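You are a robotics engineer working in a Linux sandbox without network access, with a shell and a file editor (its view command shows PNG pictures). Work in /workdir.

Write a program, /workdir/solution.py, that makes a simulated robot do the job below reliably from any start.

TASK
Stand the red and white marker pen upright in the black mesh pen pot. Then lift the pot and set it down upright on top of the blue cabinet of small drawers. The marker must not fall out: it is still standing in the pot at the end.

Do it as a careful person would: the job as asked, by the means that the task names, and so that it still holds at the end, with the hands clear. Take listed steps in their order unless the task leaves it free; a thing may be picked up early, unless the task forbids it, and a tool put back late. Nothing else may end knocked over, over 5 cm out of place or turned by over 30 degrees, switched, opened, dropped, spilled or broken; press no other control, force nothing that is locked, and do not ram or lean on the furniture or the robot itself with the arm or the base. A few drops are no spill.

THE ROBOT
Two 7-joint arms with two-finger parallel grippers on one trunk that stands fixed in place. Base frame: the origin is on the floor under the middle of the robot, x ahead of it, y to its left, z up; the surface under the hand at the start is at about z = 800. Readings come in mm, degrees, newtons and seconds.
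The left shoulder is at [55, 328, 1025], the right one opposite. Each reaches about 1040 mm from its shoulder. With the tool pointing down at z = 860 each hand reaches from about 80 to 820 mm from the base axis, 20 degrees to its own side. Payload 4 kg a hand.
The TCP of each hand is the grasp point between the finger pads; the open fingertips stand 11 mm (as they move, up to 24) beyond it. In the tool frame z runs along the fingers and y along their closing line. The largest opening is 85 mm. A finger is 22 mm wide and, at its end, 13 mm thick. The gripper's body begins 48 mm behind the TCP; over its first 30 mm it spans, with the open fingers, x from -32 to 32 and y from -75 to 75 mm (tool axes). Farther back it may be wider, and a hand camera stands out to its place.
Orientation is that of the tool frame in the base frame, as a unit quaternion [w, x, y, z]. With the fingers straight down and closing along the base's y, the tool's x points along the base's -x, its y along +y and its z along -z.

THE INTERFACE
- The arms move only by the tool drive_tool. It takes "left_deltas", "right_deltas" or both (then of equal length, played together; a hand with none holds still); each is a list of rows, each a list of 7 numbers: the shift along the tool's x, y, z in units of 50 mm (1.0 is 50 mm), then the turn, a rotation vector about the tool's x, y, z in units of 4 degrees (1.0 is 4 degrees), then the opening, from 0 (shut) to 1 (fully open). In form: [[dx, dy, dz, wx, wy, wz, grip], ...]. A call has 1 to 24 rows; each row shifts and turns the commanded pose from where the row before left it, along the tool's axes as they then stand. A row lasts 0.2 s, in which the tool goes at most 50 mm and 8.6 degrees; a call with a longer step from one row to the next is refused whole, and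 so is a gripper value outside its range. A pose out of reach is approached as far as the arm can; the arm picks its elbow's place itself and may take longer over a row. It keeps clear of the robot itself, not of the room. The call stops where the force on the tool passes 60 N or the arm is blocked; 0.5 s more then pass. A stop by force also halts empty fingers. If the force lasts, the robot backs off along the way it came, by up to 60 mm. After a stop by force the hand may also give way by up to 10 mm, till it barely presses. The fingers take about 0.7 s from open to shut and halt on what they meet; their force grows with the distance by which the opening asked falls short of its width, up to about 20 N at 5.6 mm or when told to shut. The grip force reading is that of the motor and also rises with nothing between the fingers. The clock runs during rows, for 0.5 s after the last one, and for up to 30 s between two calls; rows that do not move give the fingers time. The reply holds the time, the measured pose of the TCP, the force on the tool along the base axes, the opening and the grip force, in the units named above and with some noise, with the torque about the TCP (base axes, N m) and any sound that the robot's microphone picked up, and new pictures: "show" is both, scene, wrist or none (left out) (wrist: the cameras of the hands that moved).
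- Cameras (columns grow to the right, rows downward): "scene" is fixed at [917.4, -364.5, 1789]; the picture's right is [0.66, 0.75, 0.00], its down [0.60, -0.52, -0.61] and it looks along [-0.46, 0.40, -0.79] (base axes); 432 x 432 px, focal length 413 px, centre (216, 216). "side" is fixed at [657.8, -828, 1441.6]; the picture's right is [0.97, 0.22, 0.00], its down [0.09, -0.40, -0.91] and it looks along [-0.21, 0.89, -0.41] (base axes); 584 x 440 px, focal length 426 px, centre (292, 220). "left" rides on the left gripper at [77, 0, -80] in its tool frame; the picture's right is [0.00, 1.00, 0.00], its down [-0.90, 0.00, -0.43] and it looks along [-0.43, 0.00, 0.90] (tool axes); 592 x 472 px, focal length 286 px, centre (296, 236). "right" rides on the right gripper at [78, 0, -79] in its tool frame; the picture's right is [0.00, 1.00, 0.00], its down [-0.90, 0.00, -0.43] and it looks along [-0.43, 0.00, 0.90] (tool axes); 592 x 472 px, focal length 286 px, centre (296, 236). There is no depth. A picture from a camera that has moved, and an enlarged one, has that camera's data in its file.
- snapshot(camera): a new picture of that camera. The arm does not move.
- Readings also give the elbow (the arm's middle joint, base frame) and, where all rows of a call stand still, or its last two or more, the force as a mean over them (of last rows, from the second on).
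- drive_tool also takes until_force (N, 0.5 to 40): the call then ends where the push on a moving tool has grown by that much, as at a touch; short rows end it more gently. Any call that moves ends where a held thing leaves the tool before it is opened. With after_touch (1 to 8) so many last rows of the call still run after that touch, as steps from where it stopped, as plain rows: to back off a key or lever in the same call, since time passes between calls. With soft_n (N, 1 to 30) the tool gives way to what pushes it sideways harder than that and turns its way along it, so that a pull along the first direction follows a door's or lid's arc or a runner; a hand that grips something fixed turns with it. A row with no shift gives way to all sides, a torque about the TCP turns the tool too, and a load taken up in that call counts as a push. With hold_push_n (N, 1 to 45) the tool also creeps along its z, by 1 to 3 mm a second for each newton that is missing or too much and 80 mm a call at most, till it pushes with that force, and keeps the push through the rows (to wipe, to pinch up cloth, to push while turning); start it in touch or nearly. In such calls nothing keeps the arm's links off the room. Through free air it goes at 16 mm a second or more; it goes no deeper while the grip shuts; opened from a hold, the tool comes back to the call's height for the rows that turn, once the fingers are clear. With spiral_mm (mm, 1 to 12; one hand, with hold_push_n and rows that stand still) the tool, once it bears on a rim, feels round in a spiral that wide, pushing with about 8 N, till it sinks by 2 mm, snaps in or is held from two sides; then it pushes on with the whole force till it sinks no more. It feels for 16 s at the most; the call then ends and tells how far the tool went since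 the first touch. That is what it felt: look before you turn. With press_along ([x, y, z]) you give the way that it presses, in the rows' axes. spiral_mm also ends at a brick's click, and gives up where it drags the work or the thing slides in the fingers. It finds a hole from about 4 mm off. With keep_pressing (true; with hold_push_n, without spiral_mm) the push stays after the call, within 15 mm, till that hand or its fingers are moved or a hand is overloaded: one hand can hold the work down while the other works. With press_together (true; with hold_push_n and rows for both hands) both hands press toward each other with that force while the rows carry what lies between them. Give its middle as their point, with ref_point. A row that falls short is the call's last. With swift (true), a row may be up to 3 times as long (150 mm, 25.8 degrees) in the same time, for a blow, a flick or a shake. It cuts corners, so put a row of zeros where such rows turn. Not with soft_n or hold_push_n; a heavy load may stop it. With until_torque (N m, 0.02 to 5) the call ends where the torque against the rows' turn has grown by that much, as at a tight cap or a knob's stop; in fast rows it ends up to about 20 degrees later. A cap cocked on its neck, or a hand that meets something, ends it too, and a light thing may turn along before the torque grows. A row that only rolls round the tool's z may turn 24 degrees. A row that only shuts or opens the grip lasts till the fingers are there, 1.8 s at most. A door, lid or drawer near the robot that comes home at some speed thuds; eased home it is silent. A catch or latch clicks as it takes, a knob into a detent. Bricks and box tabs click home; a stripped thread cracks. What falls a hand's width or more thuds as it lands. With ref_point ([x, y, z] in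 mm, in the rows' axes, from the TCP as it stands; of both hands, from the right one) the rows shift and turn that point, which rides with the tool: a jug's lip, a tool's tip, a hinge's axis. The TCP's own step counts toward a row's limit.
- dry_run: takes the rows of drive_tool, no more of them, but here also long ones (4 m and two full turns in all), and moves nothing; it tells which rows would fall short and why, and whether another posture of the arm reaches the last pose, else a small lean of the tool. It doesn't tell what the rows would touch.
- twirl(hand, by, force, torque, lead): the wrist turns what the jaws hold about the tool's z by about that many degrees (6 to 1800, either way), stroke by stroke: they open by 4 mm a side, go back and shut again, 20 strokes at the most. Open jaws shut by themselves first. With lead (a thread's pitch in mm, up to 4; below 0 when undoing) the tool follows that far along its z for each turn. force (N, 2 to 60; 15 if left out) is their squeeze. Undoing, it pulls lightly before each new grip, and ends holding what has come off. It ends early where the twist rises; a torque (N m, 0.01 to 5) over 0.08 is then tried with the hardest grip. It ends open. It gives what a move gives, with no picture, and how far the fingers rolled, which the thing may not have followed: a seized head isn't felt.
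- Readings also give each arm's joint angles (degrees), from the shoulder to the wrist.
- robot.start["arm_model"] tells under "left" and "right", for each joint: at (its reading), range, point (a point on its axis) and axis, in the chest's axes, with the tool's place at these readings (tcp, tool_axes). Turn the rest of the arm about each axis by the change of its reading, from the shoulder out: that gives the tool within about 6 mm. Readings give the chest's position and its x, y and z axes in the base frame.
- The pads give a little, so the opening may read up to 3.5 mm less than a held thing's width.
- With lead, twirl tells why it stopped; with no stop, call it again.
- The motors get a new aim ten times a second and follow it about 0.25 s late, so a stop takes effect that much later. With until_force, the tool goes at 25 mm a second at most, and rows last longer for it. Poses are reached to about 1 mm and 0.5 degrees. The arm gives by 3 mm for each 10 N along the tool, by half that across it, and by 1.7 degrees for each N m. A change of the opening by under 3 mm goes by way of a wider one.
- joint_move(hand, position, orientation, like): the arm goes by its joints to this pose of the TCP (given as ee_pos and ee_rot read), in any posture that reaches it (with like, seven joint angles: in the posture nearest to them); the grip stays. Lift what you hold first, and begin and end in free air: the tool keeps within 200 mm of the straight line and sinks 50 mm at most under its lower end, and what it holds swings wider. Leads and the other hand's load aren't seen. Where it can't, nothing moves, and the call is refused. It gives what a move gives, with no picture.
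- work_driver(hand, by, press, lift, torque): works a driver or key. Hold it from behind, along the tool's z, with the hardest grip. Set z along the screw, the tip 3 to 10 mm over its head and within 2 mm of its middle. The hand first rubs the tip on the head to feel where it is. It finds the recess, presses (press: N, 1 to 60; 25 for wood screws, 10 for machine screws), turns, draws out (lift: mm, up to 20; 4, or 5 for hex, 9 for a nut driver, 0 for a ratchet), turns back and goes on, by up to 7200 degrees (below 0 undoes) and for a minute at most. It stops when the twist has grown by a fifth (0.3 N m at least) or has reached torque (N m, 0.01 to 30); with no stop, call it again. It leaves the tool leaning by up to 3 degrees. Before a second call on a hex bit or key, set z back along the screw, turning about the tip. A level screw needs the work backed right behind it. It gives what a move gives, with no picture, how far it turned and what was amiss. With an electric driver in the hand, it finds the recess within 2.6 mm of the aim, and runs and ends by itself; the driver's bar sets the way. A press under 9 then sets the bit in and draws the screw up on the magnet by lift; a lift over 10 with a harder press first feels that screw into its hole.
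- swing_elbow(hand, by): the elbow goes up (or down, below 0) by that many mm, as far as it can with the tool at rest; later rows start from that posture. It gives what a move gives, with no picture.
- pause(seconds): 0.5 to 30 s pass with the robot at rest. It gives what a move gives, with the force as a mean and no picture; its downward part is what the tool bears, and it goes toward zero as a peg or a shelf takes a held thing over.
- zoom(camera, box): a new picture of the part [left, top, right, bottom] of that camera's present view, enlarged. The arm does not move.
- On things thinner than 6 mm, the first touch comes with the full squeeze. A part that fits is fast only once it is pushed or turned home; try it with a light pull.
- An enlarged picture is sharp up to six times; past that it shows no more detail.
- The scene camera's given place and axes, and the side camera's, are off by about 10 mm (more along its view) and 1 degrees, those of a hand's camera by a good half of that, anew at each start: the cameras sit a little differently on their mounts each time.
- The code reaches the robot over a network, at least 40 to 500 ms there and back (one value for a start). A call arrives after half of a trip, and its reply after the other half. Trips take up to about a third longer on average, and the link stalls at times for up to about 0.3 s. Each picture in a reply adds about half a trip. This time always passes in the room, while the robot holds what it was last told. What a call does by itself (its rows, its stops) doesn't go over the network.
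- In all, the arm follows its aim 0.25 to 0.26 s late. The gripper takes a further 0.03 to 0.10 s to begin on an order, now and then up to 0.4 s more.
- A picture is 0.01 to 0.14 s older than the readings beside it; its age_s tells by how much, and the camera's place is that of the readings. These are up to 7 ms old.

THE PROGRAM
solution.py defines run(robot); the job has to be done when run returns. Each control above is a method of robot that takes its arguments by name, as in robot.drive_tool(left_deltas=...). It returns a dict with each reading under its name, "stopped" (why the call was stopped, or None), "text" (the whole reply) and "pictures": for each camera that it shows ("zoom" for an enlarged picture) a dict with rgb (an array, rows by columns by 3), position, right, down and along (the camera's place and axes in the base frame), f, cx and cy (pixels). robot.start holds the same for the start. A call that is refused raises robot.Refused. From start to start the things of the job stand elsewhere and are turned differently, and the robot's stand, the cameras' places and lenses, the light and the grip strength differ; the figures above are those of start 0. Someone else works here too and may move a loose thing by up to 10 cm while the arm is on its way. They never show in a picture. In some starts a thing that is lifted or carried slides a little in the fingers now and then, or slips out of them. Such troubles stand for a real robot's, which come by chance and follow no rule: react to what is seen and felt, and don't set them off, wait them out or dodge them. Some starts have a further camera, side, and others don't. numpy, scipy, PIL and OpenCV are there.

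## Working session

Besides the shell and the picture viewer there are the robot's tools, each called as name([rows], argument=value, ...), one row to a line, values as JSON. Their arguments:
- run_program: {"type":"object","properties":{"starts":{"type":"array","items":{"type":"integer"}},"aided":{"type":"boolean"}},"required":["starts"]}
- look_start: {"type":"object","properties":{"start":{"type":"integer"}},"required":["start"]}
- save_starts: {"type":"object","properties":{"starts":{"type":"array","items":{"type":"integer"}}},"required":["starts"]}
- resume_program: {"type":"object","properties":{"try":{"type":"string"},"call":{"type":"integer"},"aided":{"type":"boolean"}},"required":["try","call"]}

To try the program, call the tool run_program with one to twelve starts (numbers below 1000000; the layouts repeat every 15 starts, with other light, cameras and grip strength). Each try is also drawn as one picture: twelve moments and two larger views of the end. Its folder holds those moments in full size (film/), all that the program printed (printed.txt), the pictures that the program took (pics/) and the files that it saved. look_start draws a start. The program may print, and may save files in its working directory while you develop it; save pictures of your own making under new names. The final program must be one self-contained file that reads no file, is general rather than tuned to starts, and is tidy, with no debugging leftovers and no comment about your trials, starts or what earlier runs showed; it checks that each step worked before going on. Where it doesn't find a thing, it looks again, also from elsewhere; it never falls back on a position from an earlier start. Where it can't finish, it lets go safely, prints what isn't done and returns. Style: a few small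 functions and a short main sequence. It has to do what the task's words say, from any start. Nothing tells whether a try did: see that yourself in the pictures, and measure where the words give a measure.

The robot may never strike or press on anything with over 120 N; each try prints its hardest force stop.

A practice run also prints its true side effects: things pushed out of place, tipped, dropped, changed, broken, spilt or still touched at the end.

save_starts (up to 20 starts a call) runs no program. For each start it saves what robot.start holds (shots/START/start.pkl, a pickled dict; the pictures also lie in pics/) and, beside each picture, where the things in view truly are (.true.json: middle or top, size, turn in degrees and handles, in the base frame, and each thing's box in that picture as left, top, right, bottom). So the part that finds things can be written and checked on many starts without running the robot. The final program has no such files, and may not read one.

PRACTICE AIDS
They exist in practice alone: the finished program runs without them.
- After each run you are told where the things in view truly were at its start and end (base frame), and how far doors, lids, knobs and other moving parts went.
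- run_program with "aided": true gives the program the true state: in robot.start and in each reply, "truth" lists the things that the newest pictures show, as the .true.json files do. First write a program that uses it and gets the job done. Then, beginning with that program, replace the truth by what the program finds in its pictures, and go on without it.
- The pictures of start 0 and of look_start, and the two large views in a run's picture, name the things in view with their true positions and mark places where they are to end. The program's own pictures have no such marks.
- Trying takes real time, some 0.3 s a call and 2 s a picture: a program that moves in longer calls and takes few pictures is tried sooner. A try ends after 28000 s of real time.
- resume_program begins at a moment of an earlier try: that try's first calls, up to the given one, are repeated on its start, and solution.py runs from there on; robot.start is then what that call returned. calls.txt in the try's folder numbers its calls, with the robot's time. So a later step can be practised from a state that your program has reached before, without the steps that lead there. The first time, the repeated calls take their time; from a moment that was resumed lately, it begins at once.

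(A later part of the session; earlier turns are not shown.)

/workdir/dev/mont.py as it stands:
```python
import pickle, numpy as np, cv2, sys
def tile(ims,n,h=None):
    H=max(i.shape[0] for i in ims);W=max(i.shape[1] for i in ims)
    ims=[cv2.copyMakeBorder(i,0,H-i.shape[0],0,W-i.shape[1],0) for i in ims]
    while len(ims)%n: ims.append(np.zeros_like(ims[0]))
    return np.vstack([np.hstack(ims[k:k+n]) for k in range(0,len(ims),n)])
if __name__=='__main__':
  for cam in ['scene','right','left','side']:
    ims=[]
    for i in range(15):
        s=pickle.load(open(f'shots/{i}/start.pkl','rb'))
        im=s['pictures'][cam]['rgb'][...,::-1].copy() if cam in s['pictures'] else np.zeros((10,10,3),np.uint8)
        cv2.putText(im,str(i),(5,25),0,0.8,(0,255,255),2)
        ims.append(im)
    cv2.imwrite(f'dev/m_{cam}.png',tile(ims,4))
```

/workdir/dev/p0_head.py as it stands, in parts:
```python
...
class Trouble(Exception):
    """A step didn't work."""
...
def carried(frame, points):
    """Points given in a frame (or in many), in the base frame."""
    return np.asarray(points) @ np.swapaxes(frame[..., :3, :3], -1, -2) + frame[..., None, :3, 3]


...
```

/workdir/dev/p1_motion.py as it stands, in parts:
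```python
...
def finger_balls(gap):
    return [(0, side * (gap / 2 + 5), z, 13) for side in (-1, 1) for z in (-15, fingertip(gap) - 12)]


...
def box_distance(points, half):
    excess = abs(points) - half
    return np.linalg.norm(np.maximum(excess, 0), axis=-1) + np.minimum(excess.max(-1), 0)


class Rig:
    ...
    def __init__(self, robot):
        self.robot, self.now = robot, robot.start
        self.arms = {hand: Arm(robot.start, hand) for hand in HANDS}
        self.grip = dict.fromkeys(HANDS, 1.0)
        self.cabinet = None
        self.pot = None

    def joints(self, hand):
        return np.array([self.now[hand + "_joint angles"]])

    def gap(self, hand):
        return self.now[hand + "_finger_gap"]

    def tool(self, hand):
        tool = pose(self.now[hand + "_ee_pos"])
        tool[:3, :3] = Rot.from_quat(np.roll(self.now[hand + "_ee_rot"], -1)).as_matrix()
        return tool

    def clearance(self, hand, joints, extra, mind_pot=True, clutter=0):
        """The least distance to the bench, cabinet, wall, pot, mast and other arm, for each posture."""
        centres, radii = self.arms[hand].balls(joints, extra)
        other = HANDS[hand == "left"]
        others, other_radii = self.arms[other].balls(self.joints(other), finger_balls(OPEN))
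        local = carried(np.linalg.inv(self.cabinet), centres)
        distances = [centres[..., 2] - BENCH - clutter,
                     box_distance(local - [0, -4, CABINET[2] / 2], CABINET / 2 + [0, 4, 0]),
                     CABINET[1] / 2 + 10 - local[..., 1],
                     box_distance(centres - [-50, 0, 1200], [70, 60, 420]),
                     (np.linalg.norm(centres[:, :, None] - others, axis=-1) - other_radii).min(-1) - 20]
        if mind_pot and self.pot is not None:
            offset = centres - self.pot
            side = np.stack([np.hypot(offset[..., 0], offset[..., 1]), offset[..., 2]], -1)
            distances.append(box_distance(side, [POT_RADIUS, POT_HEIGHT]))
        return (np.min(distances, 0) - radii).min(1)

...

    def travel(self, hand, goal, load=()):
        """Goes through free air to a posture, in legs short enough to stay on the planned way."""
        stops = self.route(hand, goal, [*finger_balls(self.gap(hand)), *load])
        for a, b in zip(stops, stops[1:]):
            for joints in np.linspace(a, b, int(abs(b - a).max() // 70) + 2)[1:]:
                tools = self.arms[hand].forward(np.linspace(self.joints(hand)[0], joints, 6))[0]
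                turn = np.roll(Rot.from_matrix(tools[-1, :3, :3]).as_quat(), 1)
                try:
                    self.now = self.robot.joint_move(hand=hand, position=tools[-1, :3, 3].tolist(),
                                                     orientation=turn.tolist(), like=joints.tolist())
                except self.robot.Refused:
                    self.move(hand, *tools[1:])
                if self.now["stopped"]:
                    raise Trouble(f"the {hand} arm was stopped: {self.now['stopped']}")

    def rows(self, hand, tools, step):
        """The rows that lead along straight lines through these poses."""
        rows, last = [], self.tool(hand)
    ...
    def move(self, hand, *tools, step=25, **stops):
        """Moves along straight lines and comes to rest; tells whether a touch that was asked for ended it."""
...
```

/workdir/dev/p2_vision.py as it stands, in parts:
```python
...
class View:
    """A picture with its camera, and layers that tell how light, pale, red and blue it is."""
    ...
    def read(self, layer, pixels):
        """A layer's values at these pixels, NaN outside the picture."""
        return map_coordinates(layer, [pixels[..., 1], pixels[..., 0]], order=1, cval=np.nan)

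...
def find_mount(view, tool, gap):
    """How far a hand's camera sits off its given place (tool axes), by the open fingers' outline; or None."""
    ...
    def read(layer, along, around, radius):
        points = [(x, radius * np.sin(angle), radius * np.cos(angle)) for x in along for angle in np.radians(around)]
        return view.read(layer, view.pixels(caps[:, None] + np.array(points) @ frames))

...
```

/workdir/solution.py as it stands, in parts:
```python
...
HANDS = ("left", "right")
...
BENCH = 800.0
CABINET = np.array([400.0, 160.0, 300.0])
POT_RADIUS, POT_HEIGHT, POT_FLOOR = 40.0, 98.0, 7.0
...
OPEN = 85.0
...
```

```bash
cd /workdir; cat dev/p3_plan.py dev/aided_main.py dev/debug.py
```

```text
# ---------------------------------------------------------------- plans

PEN_GAP = 42.0
POT_HOLD = 74.0


def pen_grasp(pen, pitch, roll):
    """The tool pose that takes a lying marker near its +x end, with the fingertips just off the bench."""
    tool = pen @ pose([PEN_CAP, 0, 0], "x", roll) @ aim([0, 0, 0], 0, pitch)
    tips = [(x, side * (gap / 2 + 8), fingertip(gap)) for x in (-11, 11) for side in (-1, 1) for gap in (17, PEN_GAP)]
    return backed(tool, (carried(tool, tips)[:, 2].min() - BENCH - 1.5) / tool[2, 2])


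def pen_balls(held):
    return [(*point, PEN_RADIUS) for point in carried(held, [(x, 0, 0) for x in range(-60, 61, 30)])]


def insertion(pot, held, heading, lean):
    """The tool's path that stands a held marker in the pot, leaning away from the hand."""
    foot = pose(pot + POT_FLOOR * UP, "z", heading) @ pose([-0.7 * lean, 0, 1], "y", lean - 90)
    tool = foot @ pose([PEN_LENGTH / 2, 0, 0], "x", 0) @ np.linalg.inv(held)
    return [raised(tool, 150), raised(tool, 75), tool, raised(backed(tool, 70), 30)]


def plan_insertion(rig, hand, held):
    ways = list(product(range(-180, 180, 15), (12, 20)))
    paths = [insertion(rig.pot, held, *way) for way in ways]
    costs, postures = rig.rate(hand, paths, finger_balls(35), mind_pot=False)
    costs += [(lean - 12) / 8 for _, lean in ways]
    best = np.argmin(costs)
    return costs[best], ways[best], postures[best]


def plan_pen(rig, pen):
    """The hand, grasp and posture that suit both picking the marker up and standing it in the pot."""
    plans = []
    for hand, pitch in product(HANDS, (-15, -5, 5, 15, 25)):
        ways = list(product((0, 180), (0, -9, 9, -16, 16)))
        grasps = [pen_grasp(pen @ pose(angles=end), pitch, roll) for end, roll in ways]
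        paths = [[backed(grasp, 110), backed(grasp, 55), grasp] for grasp in grasps]
        costs, postures = rig.rate(hand, paths, finger_balls(PEN_GAP))
        if np.isfinite(costs.min()):
            costs += [end / 15 + (roll / 10) ** 2 + ((pitch + 8) / 20) ** 2 for end, roll in ways]
            best = np.argmin(costs)
            held = np.linalg.inv(pen_grasp(pen, pitch, 0)) @ pen
            plans.append((costs[best] + plan_insertion(rig, hand, held)[0], hand, (pitch, *ways[best]), postures[best]))
    if not plans or np.isinf(min(plan[0] for plan in plans)):
        raise Trouble("the marker is out of reach")
    return min(plans, key=lambda plan: plan[0])[1:]


def pot_grasp(pot, heading, tilt):
    """The tool pose that has the pot between the pads, from the side."""
    return backed(aim(pot + POT_HOLD * UP, heading, tilt), 2)


def pot_path(rig, pot, heading, tilt, turn, shift):
    """The tool's poses before the pot, at it, on the way up and over, on the cabinet and drawn back."""
    grasp = pot_grasp(pot, heading, tilt)
    inward = rig.cabinet[:3, 1]
    away = pose(-inward * np.clip((pot - rig.cabinet[:3, 3]) @ inward + 170, 0, 50))
    place = pot_grasp(carried(rig.cabinet, [[shift, -5, CABINET[2]]])[0], heading_of(inward) + turn, tilt)
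    return [raised(backed(grasp, 110), 25), grasp, raised(grasp, 15), away @ raised(grasp, 50),
            away @ raised(grasp, CABINET[2] + 45), raised(place, 45), place, backed(place, 90)]


def plan_pot(rig):
    """The hand, way and posture that suit both picking the pot up and setting it on the cabinet."""
    plans = [(np.inf,)]
    for rank, (tilt, shift) in enumerate([(78, 0), (68, 0), (78, -70), (78, 70), (68, -120), (68, 120)]):
        ways = list(product(range(-180, 180, 15), [tilt], (-60, -40, -20, 0, 25, 50), [shift]))
        paths = [pot_path(rig, rig.pot, *way) for way in ways]
        swings = np.array([apart(path[1], path[-1])[1] for path in paths])
        paths = [[p[0], *between(*p[:2], 2), *p[2:4], *between(*p[3:5], 4), *between(*p[4:6], 6), *p[6:]] for p in paths]
        for hand in HANDS:
            costs, postures = rig.rate(hand, paths, finger_balls(OPEN), mind_pot=False)
            best = np.argmin(costs + swings / 120)
            plans.append((costs[best] + swings[best] / 120 + rank / 2, hand, ways[best], postures[best]))
        best = min(plans, key=lambda plan: plan[0])
        if best[0] < 2.5 + rank / 2:
            break
    if np.isinf(best[0]):
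        raise Trouble("no arm can take the pot to the cabinet")
    return best[1:]


def truth(rig, name):
    return next(t for t in rig.now["truth"] if t["name"] == name)

def true_pen(rig):
    t = truth(rig, "marker pen")
    return pose(t["centre"], "z", t["yaw"])

def true_pot(rig):
    return np.array([*truth(rig, "pen pot")["centre"][:2], BENCH])

def shot(rig, hand):
    rig.now = rig.robot.drive_tool(**{hand + "_deltas": [[0.0] * 6 + [rig.grip[hand]]]}, show="wrist")

def pen_step(rig):
    pen = true_pen(rig); rig.pot = true_pot(rig)
    hand, (pitch, end, roll), q = plan_pen(rig, pen)
    print("PLAN pen", hand, pitch, end, roll, q.round())
    rig.set_gap(hand, OPEN)
    rig.travel(hand, q); shot(rig, hand)
    grasp = pen_grasp(true_pen(rig) @ pose(angles=end), pitch, roll)
    rig.grip[hand] = PEN_GAP / OPEN
    rig.move(hand, backed(grasp, 50)); shot(rig, hand)
    if apart(pen, true_pen(rig))[0] > 8: raise Trouble("pen moved")
    pen = true_pen(rig) @ pose(angles=end)
    grasp = pen_grasp(pen, pitch, roll)
    rig.move(hand, backed(grasp, 15))
    rig.move(hand, grasp, step=4, until_force=5)
    rig.set_gap(hand, 0); shot(rig, hand)
    held = np.linalg.inv(rig.tool(hand)) @ pen
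    rig.move(hand, backed(grasp, 110)); shot(rig, hand)
    if rig.gap(hand) < 10: raise Trouble("no pen")
    held = np.linalg.inv(pen_grasp(pen, pitch, 0)) @ pen
    rig.pot = true_pot(rig)
    cost, way, q = plan_insertion(rig, hand, held)
    print("PLAN ins", way, q.round())
    rig.travel(hand, q, pen_balls(held)); shot(rig, hand)
    if rig.gap(hand) < 10: raise Trouble("no pen")
    rig.robot.snapshot(camera="scene")
    rig.pot = true_pot(rig)
    path = insertion(rig.pot, held, *way)
    rig.move(hand, path[0], raised(path[2], 15)); shot(rig, hand)
    rig.move(hand, raised(path[2], -6), step=1.5, until_force=3)
    rig.set_gap(hand, 35)
    rig.move(hand, path[3]); shot(rig, hand)
    rig.set_gap(hand, OPEN)
    return hand

def pot_step(rig):
    rig.pot = true_pot(rig)
    hand, way, q = plan_pot(rig)
    print("PLAN pot", hand, way, q.round())
    rig.set_gap(hand, OPEN)
    rig.travel(hand, q); shot(rig, hand)
    rig.pot = true_pot(rig)
    path = pot_path(rig, rig.pot, *way)
    rig.move(hand, backed(path[1], 60)); shot(rig, hand)
    if np.linalg.norm(rig.pot - true_pot(rig)) > 8: raise Trouble("pot moved")
    rig.pot = true_pot(rig)
    path = pot_path(rig, rig.pot, *way)
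    rig.move(hand, backed(path[1], 40))
    rig.move(hand, path[1], step=8); shot(rig, hand)
    rig.set_gap(hand, 0); shot(rig, hand)
    rig.move(hand, *path[2:4], step=12); shot(rig, hand)
    rig.move(hand, path[4]); rig.move(hand, path[5]); shot(rig, hand)
    rig.move(hand, raised(path[6], 25), step=10)
    rig.move(hand, raised(path[6], -10), step=1.5, until_force=4)
    rig.set_gap(hand, OPEN); shot(rig, hand)
    rig.move(hand, backed(rig.tool(hand), 90), step=12); shot(rig, hand)
    rig.pot = None
    return hand

def run(robot):
    rig = Rig(robot)
    c = truth(rig, "small parts cabinet top")
    rig.cabinet = pose([*c["top"][:2], BENCH], "z", c["yaw"]); rig.pot = true_pot(rig)
    for hand in HANDS:
        rig.park(hand); shot(rig, hand)
    for step in (pen_step, pot_step):
        for attempt in range(4):
            try:
                rig.park(step(rig)); break
            except Trouble as e:
                print("TROUBLE", e)
                for hand in HANDS:
                    rig.now = robot.pause(seconds=1)
                    rig.set_gap(hand, OPEN)
                    if rig.tool(hand)[2, 3] < 1000: rig.move(hand, backed(rig.tool(hand), 80))
                    rig.park(hand); shot(rig, hand)


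# ---- development logging (not part of the final program)
import pickle as _pickle, builtins as _b
_log = []
def print(*a):
    _log.append(" ".join(str(x) for x in a))
    if not _log[-1].startswith("#"): _b.print(*a)
class _Spy:
    def __init__(s, robot):
        s._r = robot; s.start = robot.start; s.Refused = robot.Refused; s.calls = [("start", {}, robot.start)]
    def __getattr__(s, name):
        def f(**k):
            try: r = getattr(s._r, name)(**k)
            except s.Refused as e:
                print("REFUSED", name, e, k if name == "joint_move" else ""); raise
            s.calls.append((name, k, r))
            h = k.get("hand") or ("left" if "left_deltas" in k else "right" if "right_deltas" in k else None)
            line = f"# {len(s.calls)-1} {name} {h or k.get('camera','')}"
            if h and h + "_ee_pos" in r:
                line += f" t={r['time']} p={r[h+'_ee_pos']} gap={r[h+'_finger_gap']} F={r[h+'_ft_force']} q={np.round(r[h+'_joint angles']).astype(int).tolist()}"
            if r.get("stopped"): line += f" STOP {r['stopped']}"
            extra = [l for l in r["text"].split("\n") if not l.startswith(("time", "left", "right", "chest"))]
            if extra and name not in ("zoom", "snapshot"): line += f" {extra}"
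            for t in r.get("truth", []):
                if t["name"] in ("marker pen", "pen pot"): line += f" | {t['name'][-3:]} {t['centre']} y{t['yaw']} t{t['tilt']}"
            print(line)
            return r
        return f
_run = run
def run(robot):
    spy = _Spy(robot)
    try: _run(spy)
    finally:
        open("log.txt", "w").write("\n".join(_log) + "\n")
        _pickle.dump(spy.calls, open("calls.pkl", "wb"))
```

```bash
cd /workdir; cat dev/lib.py dev/data.py dev/sq.py dev/sheet.py dev/events.py dev/drift.py; cat runs/008_start11/log.txt | cut -c1-330; ls runs/008_start11
```

```text
import sys; sys.path.insert(0,'/workdir/dev')
for f in ('p0_head','p1_motion','p2_vision','p3_plan'): exec(compile(open(f'/workdir/dev/{f}.py').read(),f,'exec'))
from data import *
from mont import tile
import time
import pickle,glob,numpy as np
from scipy.spatial.transform import Rotation as Rot
def toolpose(r,h):
    T=np.eye(4); T[:3,3]=r[h+'_ee_pos']; T[:3,:3]=Rot.from_quat(np.roll(r[h+'_ee_rot'],-1)).as_matrix(); return T
def load(*pats):
    """-> {run: [dict(i,cam,pic,tool,gap,truth)]}"""
    out={}
    for d in sorted(sum((glob.glob('/workdir/runs/'+a+'*') for a in pats),[])):
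        calls=pickle.load(open(d+'/calls.pkl','rb')); items=[]; truth={}; last=None
        for i,(n,k,r) in enumerate(calls):
            for t in r.get('truth',[]): truth[t['name']]=t
            if 'left_ee_pos' in r: last=r
            for c,p in r.get('pictures',{}).items():
                h=c if c in('left','right') else None
                items.append(dict(i=i,cam=c,pic=p,truth=dict(truth),tool=toolpose(last,h) if h else None,gap=last[h+'_finger_gap'] if h else None))
        out[d.split('/')[-1]]=items
    return out
from lib import *
def sequence(*pats):
    D=load(*pats)
    for run,items in D.items():
        sh={h:np.zeros(3) for h in HANDS}
        for it in items:
            it['q']=0
            if it['tool'] is not None:
                if it['gap']>84:
                    s,q=fit_fingers(View(it['pic']),it['tool'],it['gap']); it['q']=q; it['d']=s-sh[it['cam']]
                    if q>0.6: sh[it['cam']]=s
                it['shift']=it['tool'][:3,:3]@sh[it['cam']]
            else: it['shift']=np.zeros(3)
    return D
def view_of(it):
    v=View(it['pic']); v.eye=v.eye+it['shift']; return v
if __name__=='__main__':
    pickle.dump(sequence('006','007','008'),open('/tmp/seq.pkl','wb'))
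import sys,pickle,cv2,numpy as np
sys.path.insert(0,'dev')
from mont import tile
d=sys.argv[1]; calls=pickle.load(open(d+'/calls.pkl','rb'))
lo,hi=(int(sys.argv[2]),int(sys.argv[3])) if len(sys.argv)>2 else (1,999)
sc=float(sys.argv[4]) if len(sys.argv)>4 else 0.66
ims=[]
for i,(n,k,r) in enumerate(calls):
    if not lo<=i<=hi: continue
    for c,p in r.get('pictures',{}).items():
        im=cv2.resize(p['rgb'][...,::-1],None,fx=sc,fy=sc,interpolation=cv2.INTER_AREA); cv2.putText(im,f'{i} {c}',(4,16),0,0.55,(0,255,255),2); ims.append(im)
cv2.imwrite('dev/v.png',tile(ims,min(len(ims),4 if sc<0.9 else 3)))
"""print changes of the things relative to the hand / bench for runs"""
import sys,pickle,numpy as np,glob,re
from scipy.spatial.transform import Rotation as Rot
def pose(r,h):
    w,x,y,z=r[h+'_ee_rot']; return np.array(r[h+'_ee_pos'],float), Rot.from_quat([x,y,z,w]).as_matrix()
for d in sorted(sum((glob.glob('runs/'+a+'*') for a in sys.argv[1:]),[])):
    calls=pickle.load(open(d+'/calls.pkl','rb')); print('=====',d,len(calls))
    last={}; prev=None
    for i,(n,k,r) in enumerate(calls):
        if r.get('stopped') and 'as much as was asked' not in r['stopped']: print(i,n,'STOP',r['stopped'][:200])
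        for l in r['text'].split('\n'):
            if re.search('heard|sound|thud|micro',l): print(i,l)
        if 'left_ee_pos' not in r or 'truth' not in r: continue
        for t in r['truth']:
            if t['name'] not in('marker pen','pen pot'): continue
            c=np.array(t['centre']); 
            st={'w':(c,t['yaw'],t['tilt'])}
            for h in('left','right'):
                p,R=pose(r,h); st[h]=R.T@(c-p); st[h+'g']=r[h+'_finger_gap']
            o=last.get(t['name']); last[t['name']]=st
            if o is None: continue
            moved=np.linalg.norm(o['w'][0]-c)>2.5
            rel={h:np.linalg.norm(st[h]-o[h]) for h in('left','right')}; h=min(rel,key=lambda h:np.linalg.norm(st[h]))
            if moved and rel[h]>2.5:
                print(i,n,t['name'],o['w'],'->',st['w'],h,'inhand',o[h].round(),'->',st[h].round(),'gap',o[h+'g'],st[h+'g'])
"""in-hand drift between closing and opening"""
import sys,pickle,numpy as np,glob
from scipy.spatial.transform import Rotation as Rot
for d in sorted(sum((glob.glob('runs/'+a+'*') for a in sys.argv[1:]),[])):
    calls=pickle.load(open(d+'/calls.pkl','rb')); out=[]
    for name,lo,hi in(('marker pen',12,25),('pen pot',70,82)):
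        tr=[]
        for i,(n,k,r) in enumerate(calls):
            if 'left_ee_pos' not in r or 'truth' not in r: continue
            for h in('left','right'):
                if lo<r[h+'_finger_gap']<hi:
                    w,x,y,z=r[h+'_ee_rot']; R=Rot.from_quat([x,y,z,w]).as_matrix()
                    for t in r['truth']:
                        if t['name']==name: tr.append((i,R.T@(np.array(t['centre'])-r[h+'_ee_pos']),t['tilt']))
        if tr:
            P=np.array([t[1] for t in tr]); out.append(f"{name[-3:]} {P[0].round()} drift {abs(P-P[0]).max(0).round(1)} tilt {max(t[2] for t in tr)}")
    print(d[5:],' | '.join(out))
# 1 joint_move left t=3.1 p=[383.2, 207.7, 1241.1] gap=85.0 F=[-0.8, 0.8, 0.6] q=[122, -8, 100, 69, -1, 104, 120] | pen [615.0, -102.0, 809.0] y36.0 t0 | pot [689.0, 117.0, 849.0] y-156.0 t0
# 2 joint_move left t=6.3 p=[408.2, 243.8, 1228.1] gap=85.0 F=[0.2, -0.2, 0.9] q=[79, -10, 69, 80, -8, 91, 93] | pen [615.0, -102.0, 809.0] y36.0 t0 | pot [689.0, 117.0, 849.0] y-156.0 t0
# 3 joint_move left t=9.5 p=[416.1, 272.4, 1227.3] gap=85.0 F=[-1.0, 0.1, 0.7] q=[33, -12, 34, 90, -15, 78, 65] | pen [615.0, -102.0, 809.0] y36.0 t0 | pot [689.0, 117.0, 849.0] y-156.0 t0
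# 4 joint_move left t=12.5 p=[428.7, 296.7, 1207.7] gap=85.0 F=[0.5, 1.2, -1.0] q=[-8, -15, 2, 100, -19, 65, 34] | pen [615.0, -102.0, 809.0] y36.0 t0 | pot [689.0, 117.0, 849.0] y-156.0 t0
# 5 drive_tool left t=13.8 p=[428.7, 296.5, 1207.6] gap=85.0 F=[-0.3, 0.4, -0.8] q=[-8, -15, 2, 100, -19, 65, 34] | pen [615.0, -102.0, 809.0] y36.0 t0 | pot [689.0, 117.0, 849.0] y-156.0 t0
# 6 joint_move right t=18.1 p=[313.6, -303.4, 1210.9] gap=85.1 F=[-0.7, 0.4, 0.4] q=[54, -29, 30, 97, 9, 86, 81] | pen [615.0, -102.0, 809.0] y36.0 t0 | pot [689.0, 117.0, 849.0] y-156.0 t0
# 7 joint_move right t=21.9 p=[429.4, -295.7, 1207.1] gap=85.1 F=[-0.5, 0.1, 0.4] q=[-9, -15, 1, 100, -19, 65, 34] | pen [615.0, -102.0, 809.0] y36.0 t0 | pot [689.0, 117.0, 849.0] y-156.0 t0
# 8 drive_tool right t=23.0 p=[429.0, -295.8, 1207.4] gap=85.1 F=[-0.1, -0.8, 0.0] q=[-9, -15, 1, 100, -19, 65, 34] | pen [615.0, -102.0, 809.0] y36.0 t0 | pot [689.0, 117.0, 849.0] y-156.0 t0
PLAN pen right -5 0 0 [24. 61. -0. 27.  1. 97. 12.]
# 9 drive_tool right t=27.8 p=[429.1, -295.8, 1207.3] gap=85.1 F=[0.4, -1.1, 0.7] q=[-9, -15, 1, 100, -19, 65, 34] | pen [615.0, -102.0, 809.0] y36.0 t0 | pot [689.0, 117.0, 849.0] y-156.0 t0
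# 10 joint_move right t=30.8 p=[594.2, -210.9, 1134.6] gap=85.1 F=[0.0, 0.3, -0.2] q=[7, 23, -1, 64, -9, 81, 23] | pen [615.0, -102.0, 809.0] y36.0 t0 | pot [689.0, 117.0, 849.0] y-156.0 t0
# 11 joint_move right t=33.7 p=[660.3, -69.0, 935.6] gap=85.1 F=[1.2, -0.7, 0.1] q=[24, 61, 2, 27, 0, 97, 12] | pen [615.0, -102.0, 809.0] y36.0 t0 | pot [689.0, 117.0, 849.0] y-156.0 t0
# 12 drive_tool right t=34.9 p=[660.2, -69.2, 935.4] gap=85.1 F=[1.5, 0.1, -0.1] q=[24, 61, 2, 27, 0, 97, 12] | pen [615.0, -102.0, 809.0] y36.0 t0 | pot [689.0, 117.0, 849.0] y-156.0 t0
# 13 drive_tool right t=37.1 p=[655.7, -71.6, 875.7] gap=41.4 F=[0.2, 1.0, 0.1] q=[24, 60, 2, 39, 0, 86, 12] | pen [594.0, -31.0, 810.0] y47.0 t130 | pot [689.0, 117.0, 849.0] y-156.0 t0
# 14 drive_tool right t=38.3 p=[655.8, -71.6, 876.0] gap=41.4 F=[-0.4, 0.0, -0.1] q=[24, 60, 2, 39, 0, 86, 12] | pen [590.0, -6.0, 810.0] y52.0 t72 | pot [689.0, 117.0, 849.0] y-156.0 t0
TROUBLE pen moved
# 15 pause  | pen [590.0, -6.0, 810.0] y52.0 t72 | pot [689.0, 117.0, 849.0] y-156.0 t0
# 16 drive_tool left t=41.9 p=[428.7, 296.5, 1207.6] gap=85.0 F=[0.2, 0.3, -0.6] q=[-7, -15, 2, 100, -19, 65, 34] | pen [590.0, -6.0, 810.0] y52.0 t72 | pot [689.0, 117.0, 849.0] y-156.0 t0
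# 17 drive_tool left t=43.1 p=[428.7, 296.5, 1207.6] gap=85.0 F=[0.8, -0.8, 1.5] q=[-7, -15, 2, 100, -19, 65, 34] | pen [590.0, -6.0, 810.0] y52.0 t72 | pot [689.0, 117.0, 849.0] y-156.0 t0
# 18 pause  | pen [590.0, -6.0, 810.0] y52.0 t72 | pot [689.0, 117.0, 849.0] y-156.0 t0
# 19 drive_tool right t=47.0 p=[655.8, -71.6, 875.9] gap=85.1 F=[-0.1, -0.6, -0.1] q=[24, 60, 2, 39, 0, 86, 12] | pen [590.0, -6.0, 810.0] y52.0 t72 | pot [689.0, 117.0, 849.0] y-156.0 t0
# 20 drive_tool right t=49.2 p=[662.4, -69.2, 956.0] gap=85.1 F=[0.1, 0.1, 0.5] q=[24, 62, 2, 21, 0, 102, 13] | pen [590.0, -6.0, 810.0] y52.0 t72 | pot [689.0, 117.0, 849.0] y-156.0 t0
# 21 joint_move right t=52.1 p=[596.1, -214.0, 1147.5] gap=85.1 F=[-0.5, -0.3, 0.2] q=[6, 23, 0, 61, -10, 84, 23] | pen [590.0, -6.0, 810.0] y52.0 t72 | pot [689.0, 117.0, 849.0] y-156.0 t0
# 22 joint_move right t=55.0 p=[428.9, -295.9, 1207.8] gap=85.1 F=[-0.6, 0.1, 0.3] q=[-8, -15, 1, 100, -19, 65, 34] | pen [590.0, -6.0, 810.0] y52.0 t72 | pot [689.0, 117.0, 849.0] y-156.0 t0
# 23 drive_tool right t=56.2 p=[429.1, -296.0, 1207.7] gap=85.1 F=[0.6, -0.2, -0.3] q=[-8, -15, 1, 100, -19, 65, 34] | pen [590.0, -6.0, 810.0] y52.0 t72 | pot [689.0, 117.0, 849.0] y-156.0 t0
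PLAN pen right 5 0 0 [32. 49. -0. 51. -2. 75. 21.]
# 24 drive_tool right t=60.5 p=[429.0, -296.0, 1207.8] gap=85.1 F=[-1.2, 0.0, 0.1] q=[-8, -15, 1, 100, -19, 65, 34] | pen [590.0, -6.0, 810.0] y52.0 t72 | pot [689.0, 117.0, 849.0] y-156.0 t0
# 25 joint_move right t=63.2 p=[570.1, -173.4, 1122.3] gap=85.1 F=[0.5, 0.9, 0.0] q=[10, 17, -2, 76, -10, 70, 27] | pen [590.0, -6.0, 810.0] y52.0 t72 | pot [689.0, 117.0, 849.0] y-156.0 t0
# 26 joint_move right t=65.7 p=[610.4, 20.7, 935.0] gap=85.1 F=[0.0, -0.8, -0.2] q=[31, 49, -1, 51, -1, 75, 20] | pen [590.0, -6.0, 810.0] y52.0 t72 | pot [689.0, 117.0, 849.0] y-156.0 t0
# 27 drive_tool right t=66.9 p=[610.7, 20.7, 935.6] gap=85.1 F=[0.2, 0.4, -0.2] q=[31, 49, -1, 51, -1, 75, 20] | pen [590.0, -6.0, 810.0] y52.0 t72 | pot [689.0, 117.0, 849.0] y-156.0 t0
# 28 drive_tool right t=69.1 p=[615.0, 25.2, 875.9] gap=41.5 F=[-0.7, 0.5, 0.4] q=[31, 53, -2, 55, -1, 67, 20] | pen [590.0, -6.0, 810.0] y52.0 t72 | pot [689.0, 117.0, 849.0] y-156.0 t0
# 29 drive_tool right t=70.3 p=[615.1, 25.2, 876.1] gap=41.5 F=[-0.1, -0.3, -0.8] q=[31, 53, -1, 55, -1, 67, 20] | pen [590.0, -6.0, 810.0] y52.0 t72 | pot [689.0, 117.0, 849.0] y-156.0 t0
# 30 drive_tool right t=72.2 p=[614.8, 26.8, 840.0] gap=41.5 F=[0.4, -0.4, -0.4] q=[31, 55, -1, 57, 0, 64, 20] | pen [590.0, -6.0, 810.0] y52.0 t72 | pot [689.0, 117.0, 849.0] y-156.0 t0
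# 31 drive_tool right t=74.5 p=[617.5, 28.7, 825.2] gap=41.5 F=[0.4, -0.9, -1.0] q=[32, 56, -1, 58, 0, 62, 20] | pen [590.0, -6.0, 810.0] y52.0 t72 | pot [689.0, 117.0, 849.0] y-156.0 t0
# 32 drive_tool right t=76.2 p=[617.8, 28.5, 825.3] gap=17.6 F=[0.4, -0.4, 0.3] q=[31, 56, -1, 58, -1, 61, 20] | pen [590.0, -7.0, 810.0] y51.0 t72 | pot [689.0, 117.0, 849.0] y-156.0 t0
# 33 drive_tool right t=77.3 p=[617.8, 28.5, 825.2] gap=17.6 F=[1.4, -0.1, 0.3] q=[31, 56, -1, 58, -1, 61, 20] | pen [590.0, -7.0, 810.0] y51.0 t72 | pot [689.0, 117.0, 849.0] y-156.0 t0
# 34 drive_tool right t=79.9 p=[611.1, 20.3, 935.5] gap=17.6 F=[-0.2, 0.5, 0.2] q=[31, 49, -2, 51, 0, 75, 20] | pen [584.0, -15.0, 921.0] y51.0 t72 | pot [689.0, 117.0, 849.0] y-156.0 t0
# 35 drive_tool right t=81.1 p=[611.0, 20.3, 935.4] gap=17.6 F=[-0.3, -0.3, -0.2] q=[31, 49, -2, 51, 0, 75, 20] | pen [584.0, -15.0, 920.0] y51.0 t72 | pot [689.0, 117.0, 849.0] y-156.0 t0
PLAN ins (30, 12) [ 39.  39.  -0. 101. -13. -44.   8.]
# 36 joint_move right t=86.1 p=[779.8, 12.4, 1009.0] gap=17.6 F=[-0.2, -0.3, -0.1] q=[32, 41, 9, 76, -10, 13, 13] | pen [764.0, -2.0, 967.0] y36.0 t85 | pot [689.0, 117.0, 849.0] y-156.0 t0
# 37 joint_move right t=90.1 p=[688.2, 117.0, 1070.1] gap=17.6 F=[-0.6, -0.4, -0.1] q=[40, 39, 1, 101, -13, -44, 8] | pen [693.0, 119.0, 1023.0] y28.0 t86 | pot [689.0, 117.0, 849.0] y-156.0 t0
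# 38 drive_tool right t=91.3 p=[688.5, 116.8, 1069.7] gap=17.6 F=[0.9, 0.6, -1.1] q=[40, 39, 1, 101, -13, -44, 8] | pen [693.0, 119.0, 1023.0] y28.0 t86 | pot [689.0, 117.0, 849.0] y-156.0 t0
# 39 snapshot scene | pen [693.0, 119.0, 1023.0] y28.0 t86 | pot [689.0, 117.0, 849.0] y-156.0 t0
# 40 drive_tool right t=95.0 p=[687.7, 116.0, 935.0] gap=17.6 F=[0.5, 0.5, -0.4] q=[38, 56, 0, 102, -9, -62, 3] | pen [693.0, 119.0, 888.0] y27.0 t86 | pot [689.0, 117.0, 849.0] y-156.0 t0
# 41 drive_tool right t=96.2 p=[687.7, 116.0, 935.2] gap=17.6 F=[-0.1, 0.1, -0.5] q=[38, 56, 0, 102, -9, -62, 3] | pen [693.0, 119.0, 888.0] y27.0 t86 | pot [689.0, 117.0, 849.0] y-156.0 t0
# 42 drive_tool right t=100.5 p=[688.9, 117.2, 918.7] gap=17.6 F=[-0.1, 0.6, 1.1] q=[39, 58, 0, 102, -9, -63, 3] STOP stopped in row 15 (right hand): the force on the tool changed by as much as was asked; the commanded pose now lies on the row's line, as far along as the tool got ["stopped in row 15 (right hand): the force on th
# 43 drive_tool right t=102.0 p=[688.8, 117.2, 918.5] gap=35.4 F=[-0.2, -0.4, 0.2] q=[39, 58, 0, 102, -9, -63, 3] | pen [703.0, 123.0, 870.0] y25.0 t82 | pot [689.0, 118.0, 849.0] y-156.0 t0
# 44 drive_tool right t=104.3 p=[628.7, 81.6, 959.0] gap=35.4 F=[-0.7, 0.4, 0.2] q=[40, 49, -1, 116, -12, -68, 4] | pen [703.0, 123.0, 870.0] y25.0 t82 | pot [689.0, 118.0, 849.0] y-156.0 t0
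# 45 drive_tool right t=105.5 p=[628.8, 81.5, 958.9] gap=35.4 F=[0.1, 0.3, 0.0] q=[40, 49, -1, 116, -12, -68, 4] | pen [703.0, 123.0, 870.0] y25.0 t82 | pot [689.0, 118.0, 849.0] y-156.0 t0
# 46 drive_tool right t=107.6 p=[628.8, 81.5, 959.0] gap=84.9 F=[0.2, 1.2, 0.1] q=[40, 49, -1, 116, -12, -68, 4] | pen [703.0, 123.0, 870.0] y25.0 t82 | pot [689.0, 118.0, 849.0] y-156.0 t0
# 47 joint_move right t=112.0 p=[676.0, -162.4, 1075.9] gap=84.9 F=[-0.4, 0.2, 0.6] q=[16, 17, 1, 108, -11, -1, 15] | pen [703.0, 123.0, 870.0] y25.0 t82 | pot [689.0, 118.0, 849.0] y-156.0 t0
# 48 joint_move right t=116.5 p=[428.8, -295.8, 1207.6] gap=84.9 F=[-1.0, -0.6, 0.6] q=[-9, -15, 0, 100, -20, 65, 35] | pen [703.0, 123.0, 870.0] y25.0 t82 | pot [689.0, 118.0, 849.0] y-156.0 t0
PLAN pot right (45, 78, 0, 0) [ 25.  50.   0. 121.  21. -69.  -4.]
# 49 drive_tool right t=120.7 p=[428.9, -295.9, 1207.5] gap=84.9 F=[0.2, 0.7, -0.5] q=[-9, -15, 0, 100, -20, 65, 35] | pen [703.0, 123.0, 870.0] y25.0 t82 | pot [689.0, 118.0, 849.0] y-156.0 t0
# 50 joint_move right t=125.3 p=[680.2, -246.3, 1054.5] gap=84.9 F=[0.5, -1.2, 0.1] q=[8, 17, 0, 110, 2, -2, 15] | pen [703.0, 123.0, 870.0] y25.0 t82 | pot [689.0, 118.0, 849.0] y-156.0 t0
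# 51 joint_move right t=129.8 p=[611.7, 40.4, 922.3] gap=84.9 F=[1.5, -0.9, 0.2] q=[23, 50, -2, 121, 21, -69, -2] | pen [703.0, 123.0, 870.0] y25.0 t82 | pot [689.0, 118.0, 849.0] y-156.0 t0
# 52 drive_tool right t=131.0 p=[611.4, 40.5, 922.2] gap=84.9 F=[-0.3, 0.4, 0.4] q=[23, 50, -2, 121, 21, -69, -2] | pen [703.0, 123.0, 870.0] y25.0 t82 | pot [689.0, 118.0, 849.0] y-156.0 t0
# 53 drive_tool right t=133.1 p=[646.9, 77.0, 887.1] gap=84.9 F=[-0.1, 0.4, 0.0] q=[26, 56, -2, 111, 19, -65, -3] | pen [703.0, 123.0, 870.0] y25.0 t82 | pot [689.0, 118.0, 849.0] y-156.0 t0
# 54 drive_tool right t=134.3 p=[647.0, 76.9, 887.3] gap=84.9 F=[0.5, -0.2, 0.9] q=[26, 56, -2, 111, 19, -65, -3] | pen [703.0, 123.0, 870.0] y25.0 t82 | pot [689.0, 118.0, 849.0] y-156.0 t0
# 55 drive_tool right t=136.2 p=[660.0, 88.1, 882.0] gap=84.9 F=[0.5, 0.2, -0.4] q=[26, 58, -2, 107, 19, -63, -3] | pen [703.0, 123.0, 870.0] y25.0 t82 | pot [689.0, 118.0, 849.0] y-156.0 t0
# 56 drive_tool right t=138.8 p=[687.0, 115.4, 874.7] gap=84.9 F=[-0.5, 0.2, -0.3] q=[28, 60, -2, 100, 18, -58, -4] | pen [703.0, 123.0, 870.0] y25.0 t82 | pot [689.0, 118.0, 849.0] y-156.0 t0
# 57 drive_tool right t=140.1 p=[686.8, 115.3, 874.3] gap=84.9 F=[0.0, -0.1, -0.2] q=[28, 60, -2, 100, 18, -58, -4] | pen [703.0, 123.0, 870.0] y25.0 t82 | pot [689.0, 118.0, 849.0] y-156.0 t0
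# 58 drive_tool right t=142.4 p=[686.3, 115.1, 874.8] gap=78.8 F=[-0.2, 0.3, 0.5] q=[28, 60, -2, 100, 18, -58, -4] | pen [703.0, 123.0, 871.0] y25.0 t81 | pot [689.0, 118.0, 850.0] y-156.0 t0
# 59 drive_tool right t=143.7 p=[686.3, 115.1, 874.7] gap=78.8 F=[0.6, 0.1, -0.1] q=[28, 60, -2, 100, 18, -58, -4] | pen [703.0, 123.0, 871.0] y25.0 t81 | pot [689.0, 118.0, 850.0] y-156.0 t0
# 60 drive_tool right t=146.3 p=[687.0, 117.0, 923.7] gap=78.8 F=[0.5, -1.5, -1.2] q=[27, 54, -3, 101, 19, -54, -5] | pen [704.0, 125.0, 920.0] y26.0 t81 | pot [690.0, 120.0, 899.0] y-156.0 t0
# 61 drive_tool right t=147.4 p=[686.9, 117.0, 923.5] gap=78.8 F=[-0.3, 0.4, -1.6] q=[27, 54, -3, 101, 19, -54, -5] | pen [704.0, 125.0, 920.0] y26.0 t81 | pot [690.0, 120.0, 899.0] y-156.0 t0
# 62 drive_tool right t=151.4 p=[690.5, 114.5, 1220.2] gap=78.8 F=[-0.1, 0.3, -1.1] q=[12, 28, -25, 85, 44, -10, -30] | pen [707.0, 123.0, 1216.0] y25.0 t81 | pot [693.0, 118.0, 1195.0] y-156.0 t0
# 63 drive_tool right t=154.3 p=[777.3, 285.3, 1218.2] gap=78.8 F=[0.1, -0.1, -1.3] q=[29, 54, -33, 39, 44, 14, -18] | pen [794.0, 294.0, 1214.0] y26.0 t80 | pot [780.0, 288.0, 1193.0] y-156.0 t0
# 64 drive_tool right t=155.6 p=[777.2, 285.2, 1218.4] gap=78.8 F=[-1.3, -0.2, -1.4] q=[29, 54, -33, 39, 44, 14, -18] | pen [794.0, 293.0, 1214.0] y26.0 t80 | pot [780.0, 288.0, 1193.0] y-156.0 t0
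# 65 drive_tool right t=157.6 p=[778.2, 282.0, 1200.0] gap=78.8 F=[-0.4, 0.3, -2.0] q=[28, 54, -31, 42, 44, 11, -20] | pen [795.0, 290.0, 1196.0] y26.0 t80 | pot [781.0, 285.0, 1175.0] y-156.0 t0
# 66 drive_tool right t=163.1 p=[777.5, 281.5, 1173.8] gap=78.8 F=[-1.0, -0.4, -0.7] q=[31, 54, -23, 46, 43, 5, -25] STOP stopped in row 22 (right hand): the force on the tool changed by as much as was asked; the commanded pose now lies on the row's line, as far along as the tool got ["stopped in row 22 (right hand): the force o
# 67 drive_tool right t=164.7 p=[778.6, 281.8, 1173.8] gap=85.3 F=[0.6, 0.0, -0.5] q=[30, 54, -23, 46, 43, 5, -25] | pen [795.0, 290.0, 1170.0] y26.0 t80 | pot [781.0, 285.0, 1149.0] y-156.0 t0
# 68 drive_tool right t=165.8 p=[778.6, 281.7, 1174.0] gap=85.3 F=[0.3, 0.4, -0.7] q=[30, 54, -23, 46, 43, 5, -25] | pen [795.0, 290.0, 1170.0] y26.0 t80 | pot [781.0, 285.0, 1149.0] y-156.0 t0
# 69 drive_tool right t=169.0 p=[717.7, 220.0, 1192.8] gap=85.3 F=[-0.1, 0.2, -0.6] q=[33, 38, -8, 70, 36, -8, -30] | pen [795.0, 290.0, 1170.0] y26.0 t80 | pot [781.0, 285.0, 1149.0] y-156.0 t0
# 70 drive_tool right t=170.1 p=[717.7, 220.1, 1192.6] gap=85.3 F=[-0.7, -0.2, -0.1] q=[33, 38, -8, 70, 36, -8, -30] | pen [795.0, 290.0, 1170.0] y26.0 t80 | pot [781.0, 285.0, 1149.0] y-156.0 t0
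# 71 joint_move right t=173.3 p=[690.6, -181.3, 1220.7] gap=85.3 F=[0.0, -0.8, -0.1] q=[9, 12, -7, 86, 10, 28, 1] | pen [795.0, 290.0, 1170.0] y26.0 t80 | pot [781.0, 285.0, 1149.0] y-156.0 t0
# 72 joint_move right t=176.3 p=[428.3, -296.2, 1207.1] gap=85.3 F=[1.1, -0.4, 0.2] q=[-9, -15, 0, 100, -19, 65, 34] | pen [795.0, 290.0, 1170.0] y26.0 t80 | pot [781.0, 285.0, 1149.0] y-156.0 t0
calls.pkl
calls.txt
film
film.png
log.txt
pics
printed.txt
solution.py
```

View /workdir/start0/pics/000_scene.png

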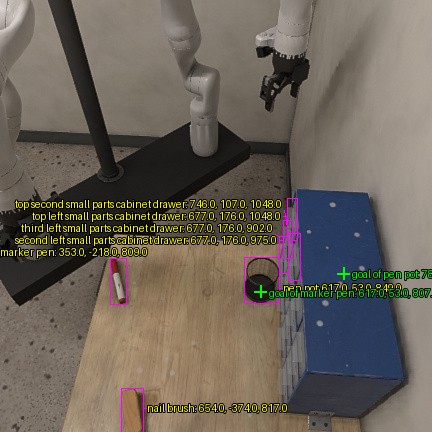

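```bash
cd /workdir; python3 dev/sheet.py runs/008_start11 33 57 0.66
```

```text
(no output)
```

View /workdir/dev/v.png

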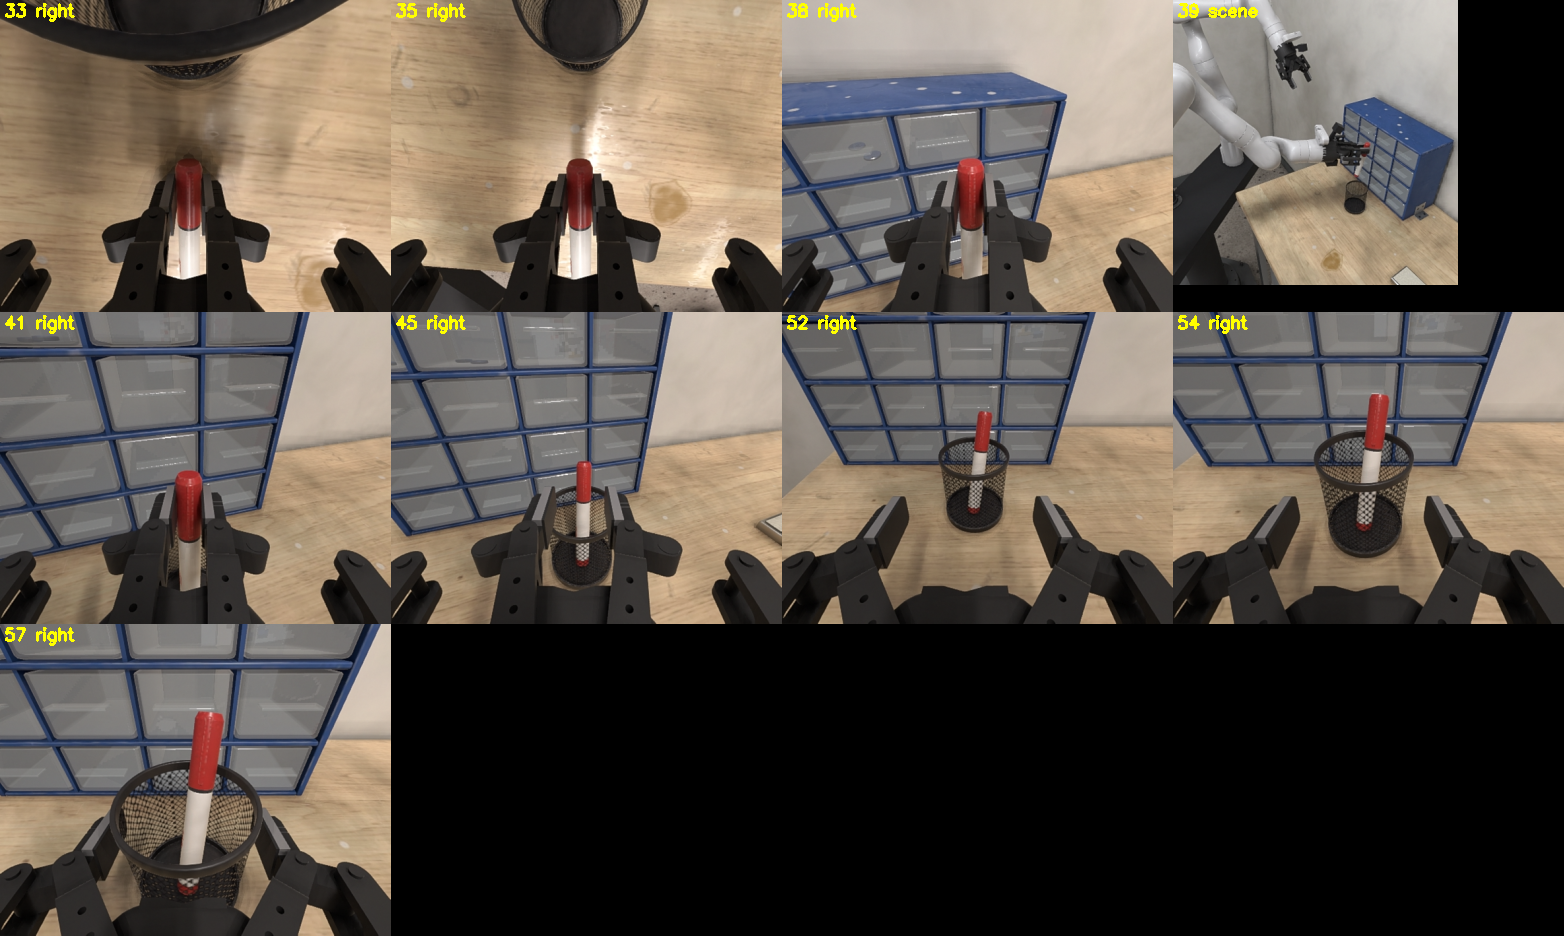

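```bash
cd /workdir; python3 - <<'EOF'
import re
p='dev/p1_motion.py'; s=open(p).read()
s=s.replace('''        self.grip = dict.fromkeys(HANDS, 1.0)
        self.cabinet = None
        self.pot = None
''','''        self.grip = dict.fromkeys(HANDS, 1.0)
        self.cameras = sorted(robot.start["pictures"])
        self.mounts = dict.fromkeys(HANDS, np.zeros(3))
        self.cabinet = self.pot = None
        self.load = []
        self.way_back = []

    def view(self, camera, reply):
        """The view in a reply; a hand's camera is put where the open fingers last showed it to sit."""
        view = View(reply["pictures"][camera])
        if camera in HANDS:
            mount = find_mount(view, self.tool(camera), self.gap(camera)) if self.gap(camera) > OPEN - 2 else None
            self.mounts[camera] = self.mounts[camera] if mount is None else mount
            view.eye += self.tool(camera)[:3, :3] @ self.mounts[camera]
        return view

    def look(self, camera):
        return self.view(camera, self.robot.snapshot(camera=camera))
''')
s=s.replace('''        local = carried(np.linalg.inv(self.cabinet), centres)
        distances = [centres[..., 2] - BENCH - clutter,
                     box_distance(local - [0, -4, CABINET[2] / 2], CABINET / 2 + [0, 4, 0]),
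                     CABINET[1] / 2 + 10 - local[..., 1],
                     box_distance(centres - [-50, 0, 1200], [70, 60, 420]),
                     (np.linalg.norm(centres[:, :, None] - others, axis=-1) - other_radii).min(-1) - 20]
''','''        distances = [centres[..., 2] - BENCH - (CABINET[2] if self.cabinet is None else clutter),
                     box_distance(centres - [-50, 0, 1200], [70, 60, 420]),
                     (np.linalg.norm(centres[:, :, None] - others, axis=-1) - other_radii).min(-1) - 20]
        if self.cabinet is not None:
            local = carried(np.linalg.inv(self.cabinet), centres)
            distances += [box_distance(local - [0, -4, CABINET[2] / 2], CABINET / 2 + [0, 4, 0]),
                          CABINET[1] / 2 + 10 - local[..., 1]]
''')
s=s.replace("distances.append(box_distance(side, [POT_RADIUS, POT_HEIGHT]))","distances.append(box_distance(side, [POT_RADIUS, POT_HEIGHT + clutter]))")
s=s.replace('''    def travel(self, hand, goal, load=()):''','''    def travel(self, hand, goal):''')
s=s.replace("[*finger_balls(self.gap(hand)), *load]","finger_balls(self.gap(hand)) + self.load")
s=s.replace('''                    raise Trouble(f"the {hand} arm was stopped: {self.now['stopped']}")

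    def rows''','''                    raise Trouble(f"the {hand} arm was stopped: {self.now['stopped']}")
        self.move(hand)

    def rows''')
open(p,'w').write(s)
EOF
grep -n "CABINET\[2\] if" dev/p1_motion.py
```

```text
127:        distances = [centres[..., 2] - BENCH - (CABINET[2] if self.cabinet is None else clutter),
```

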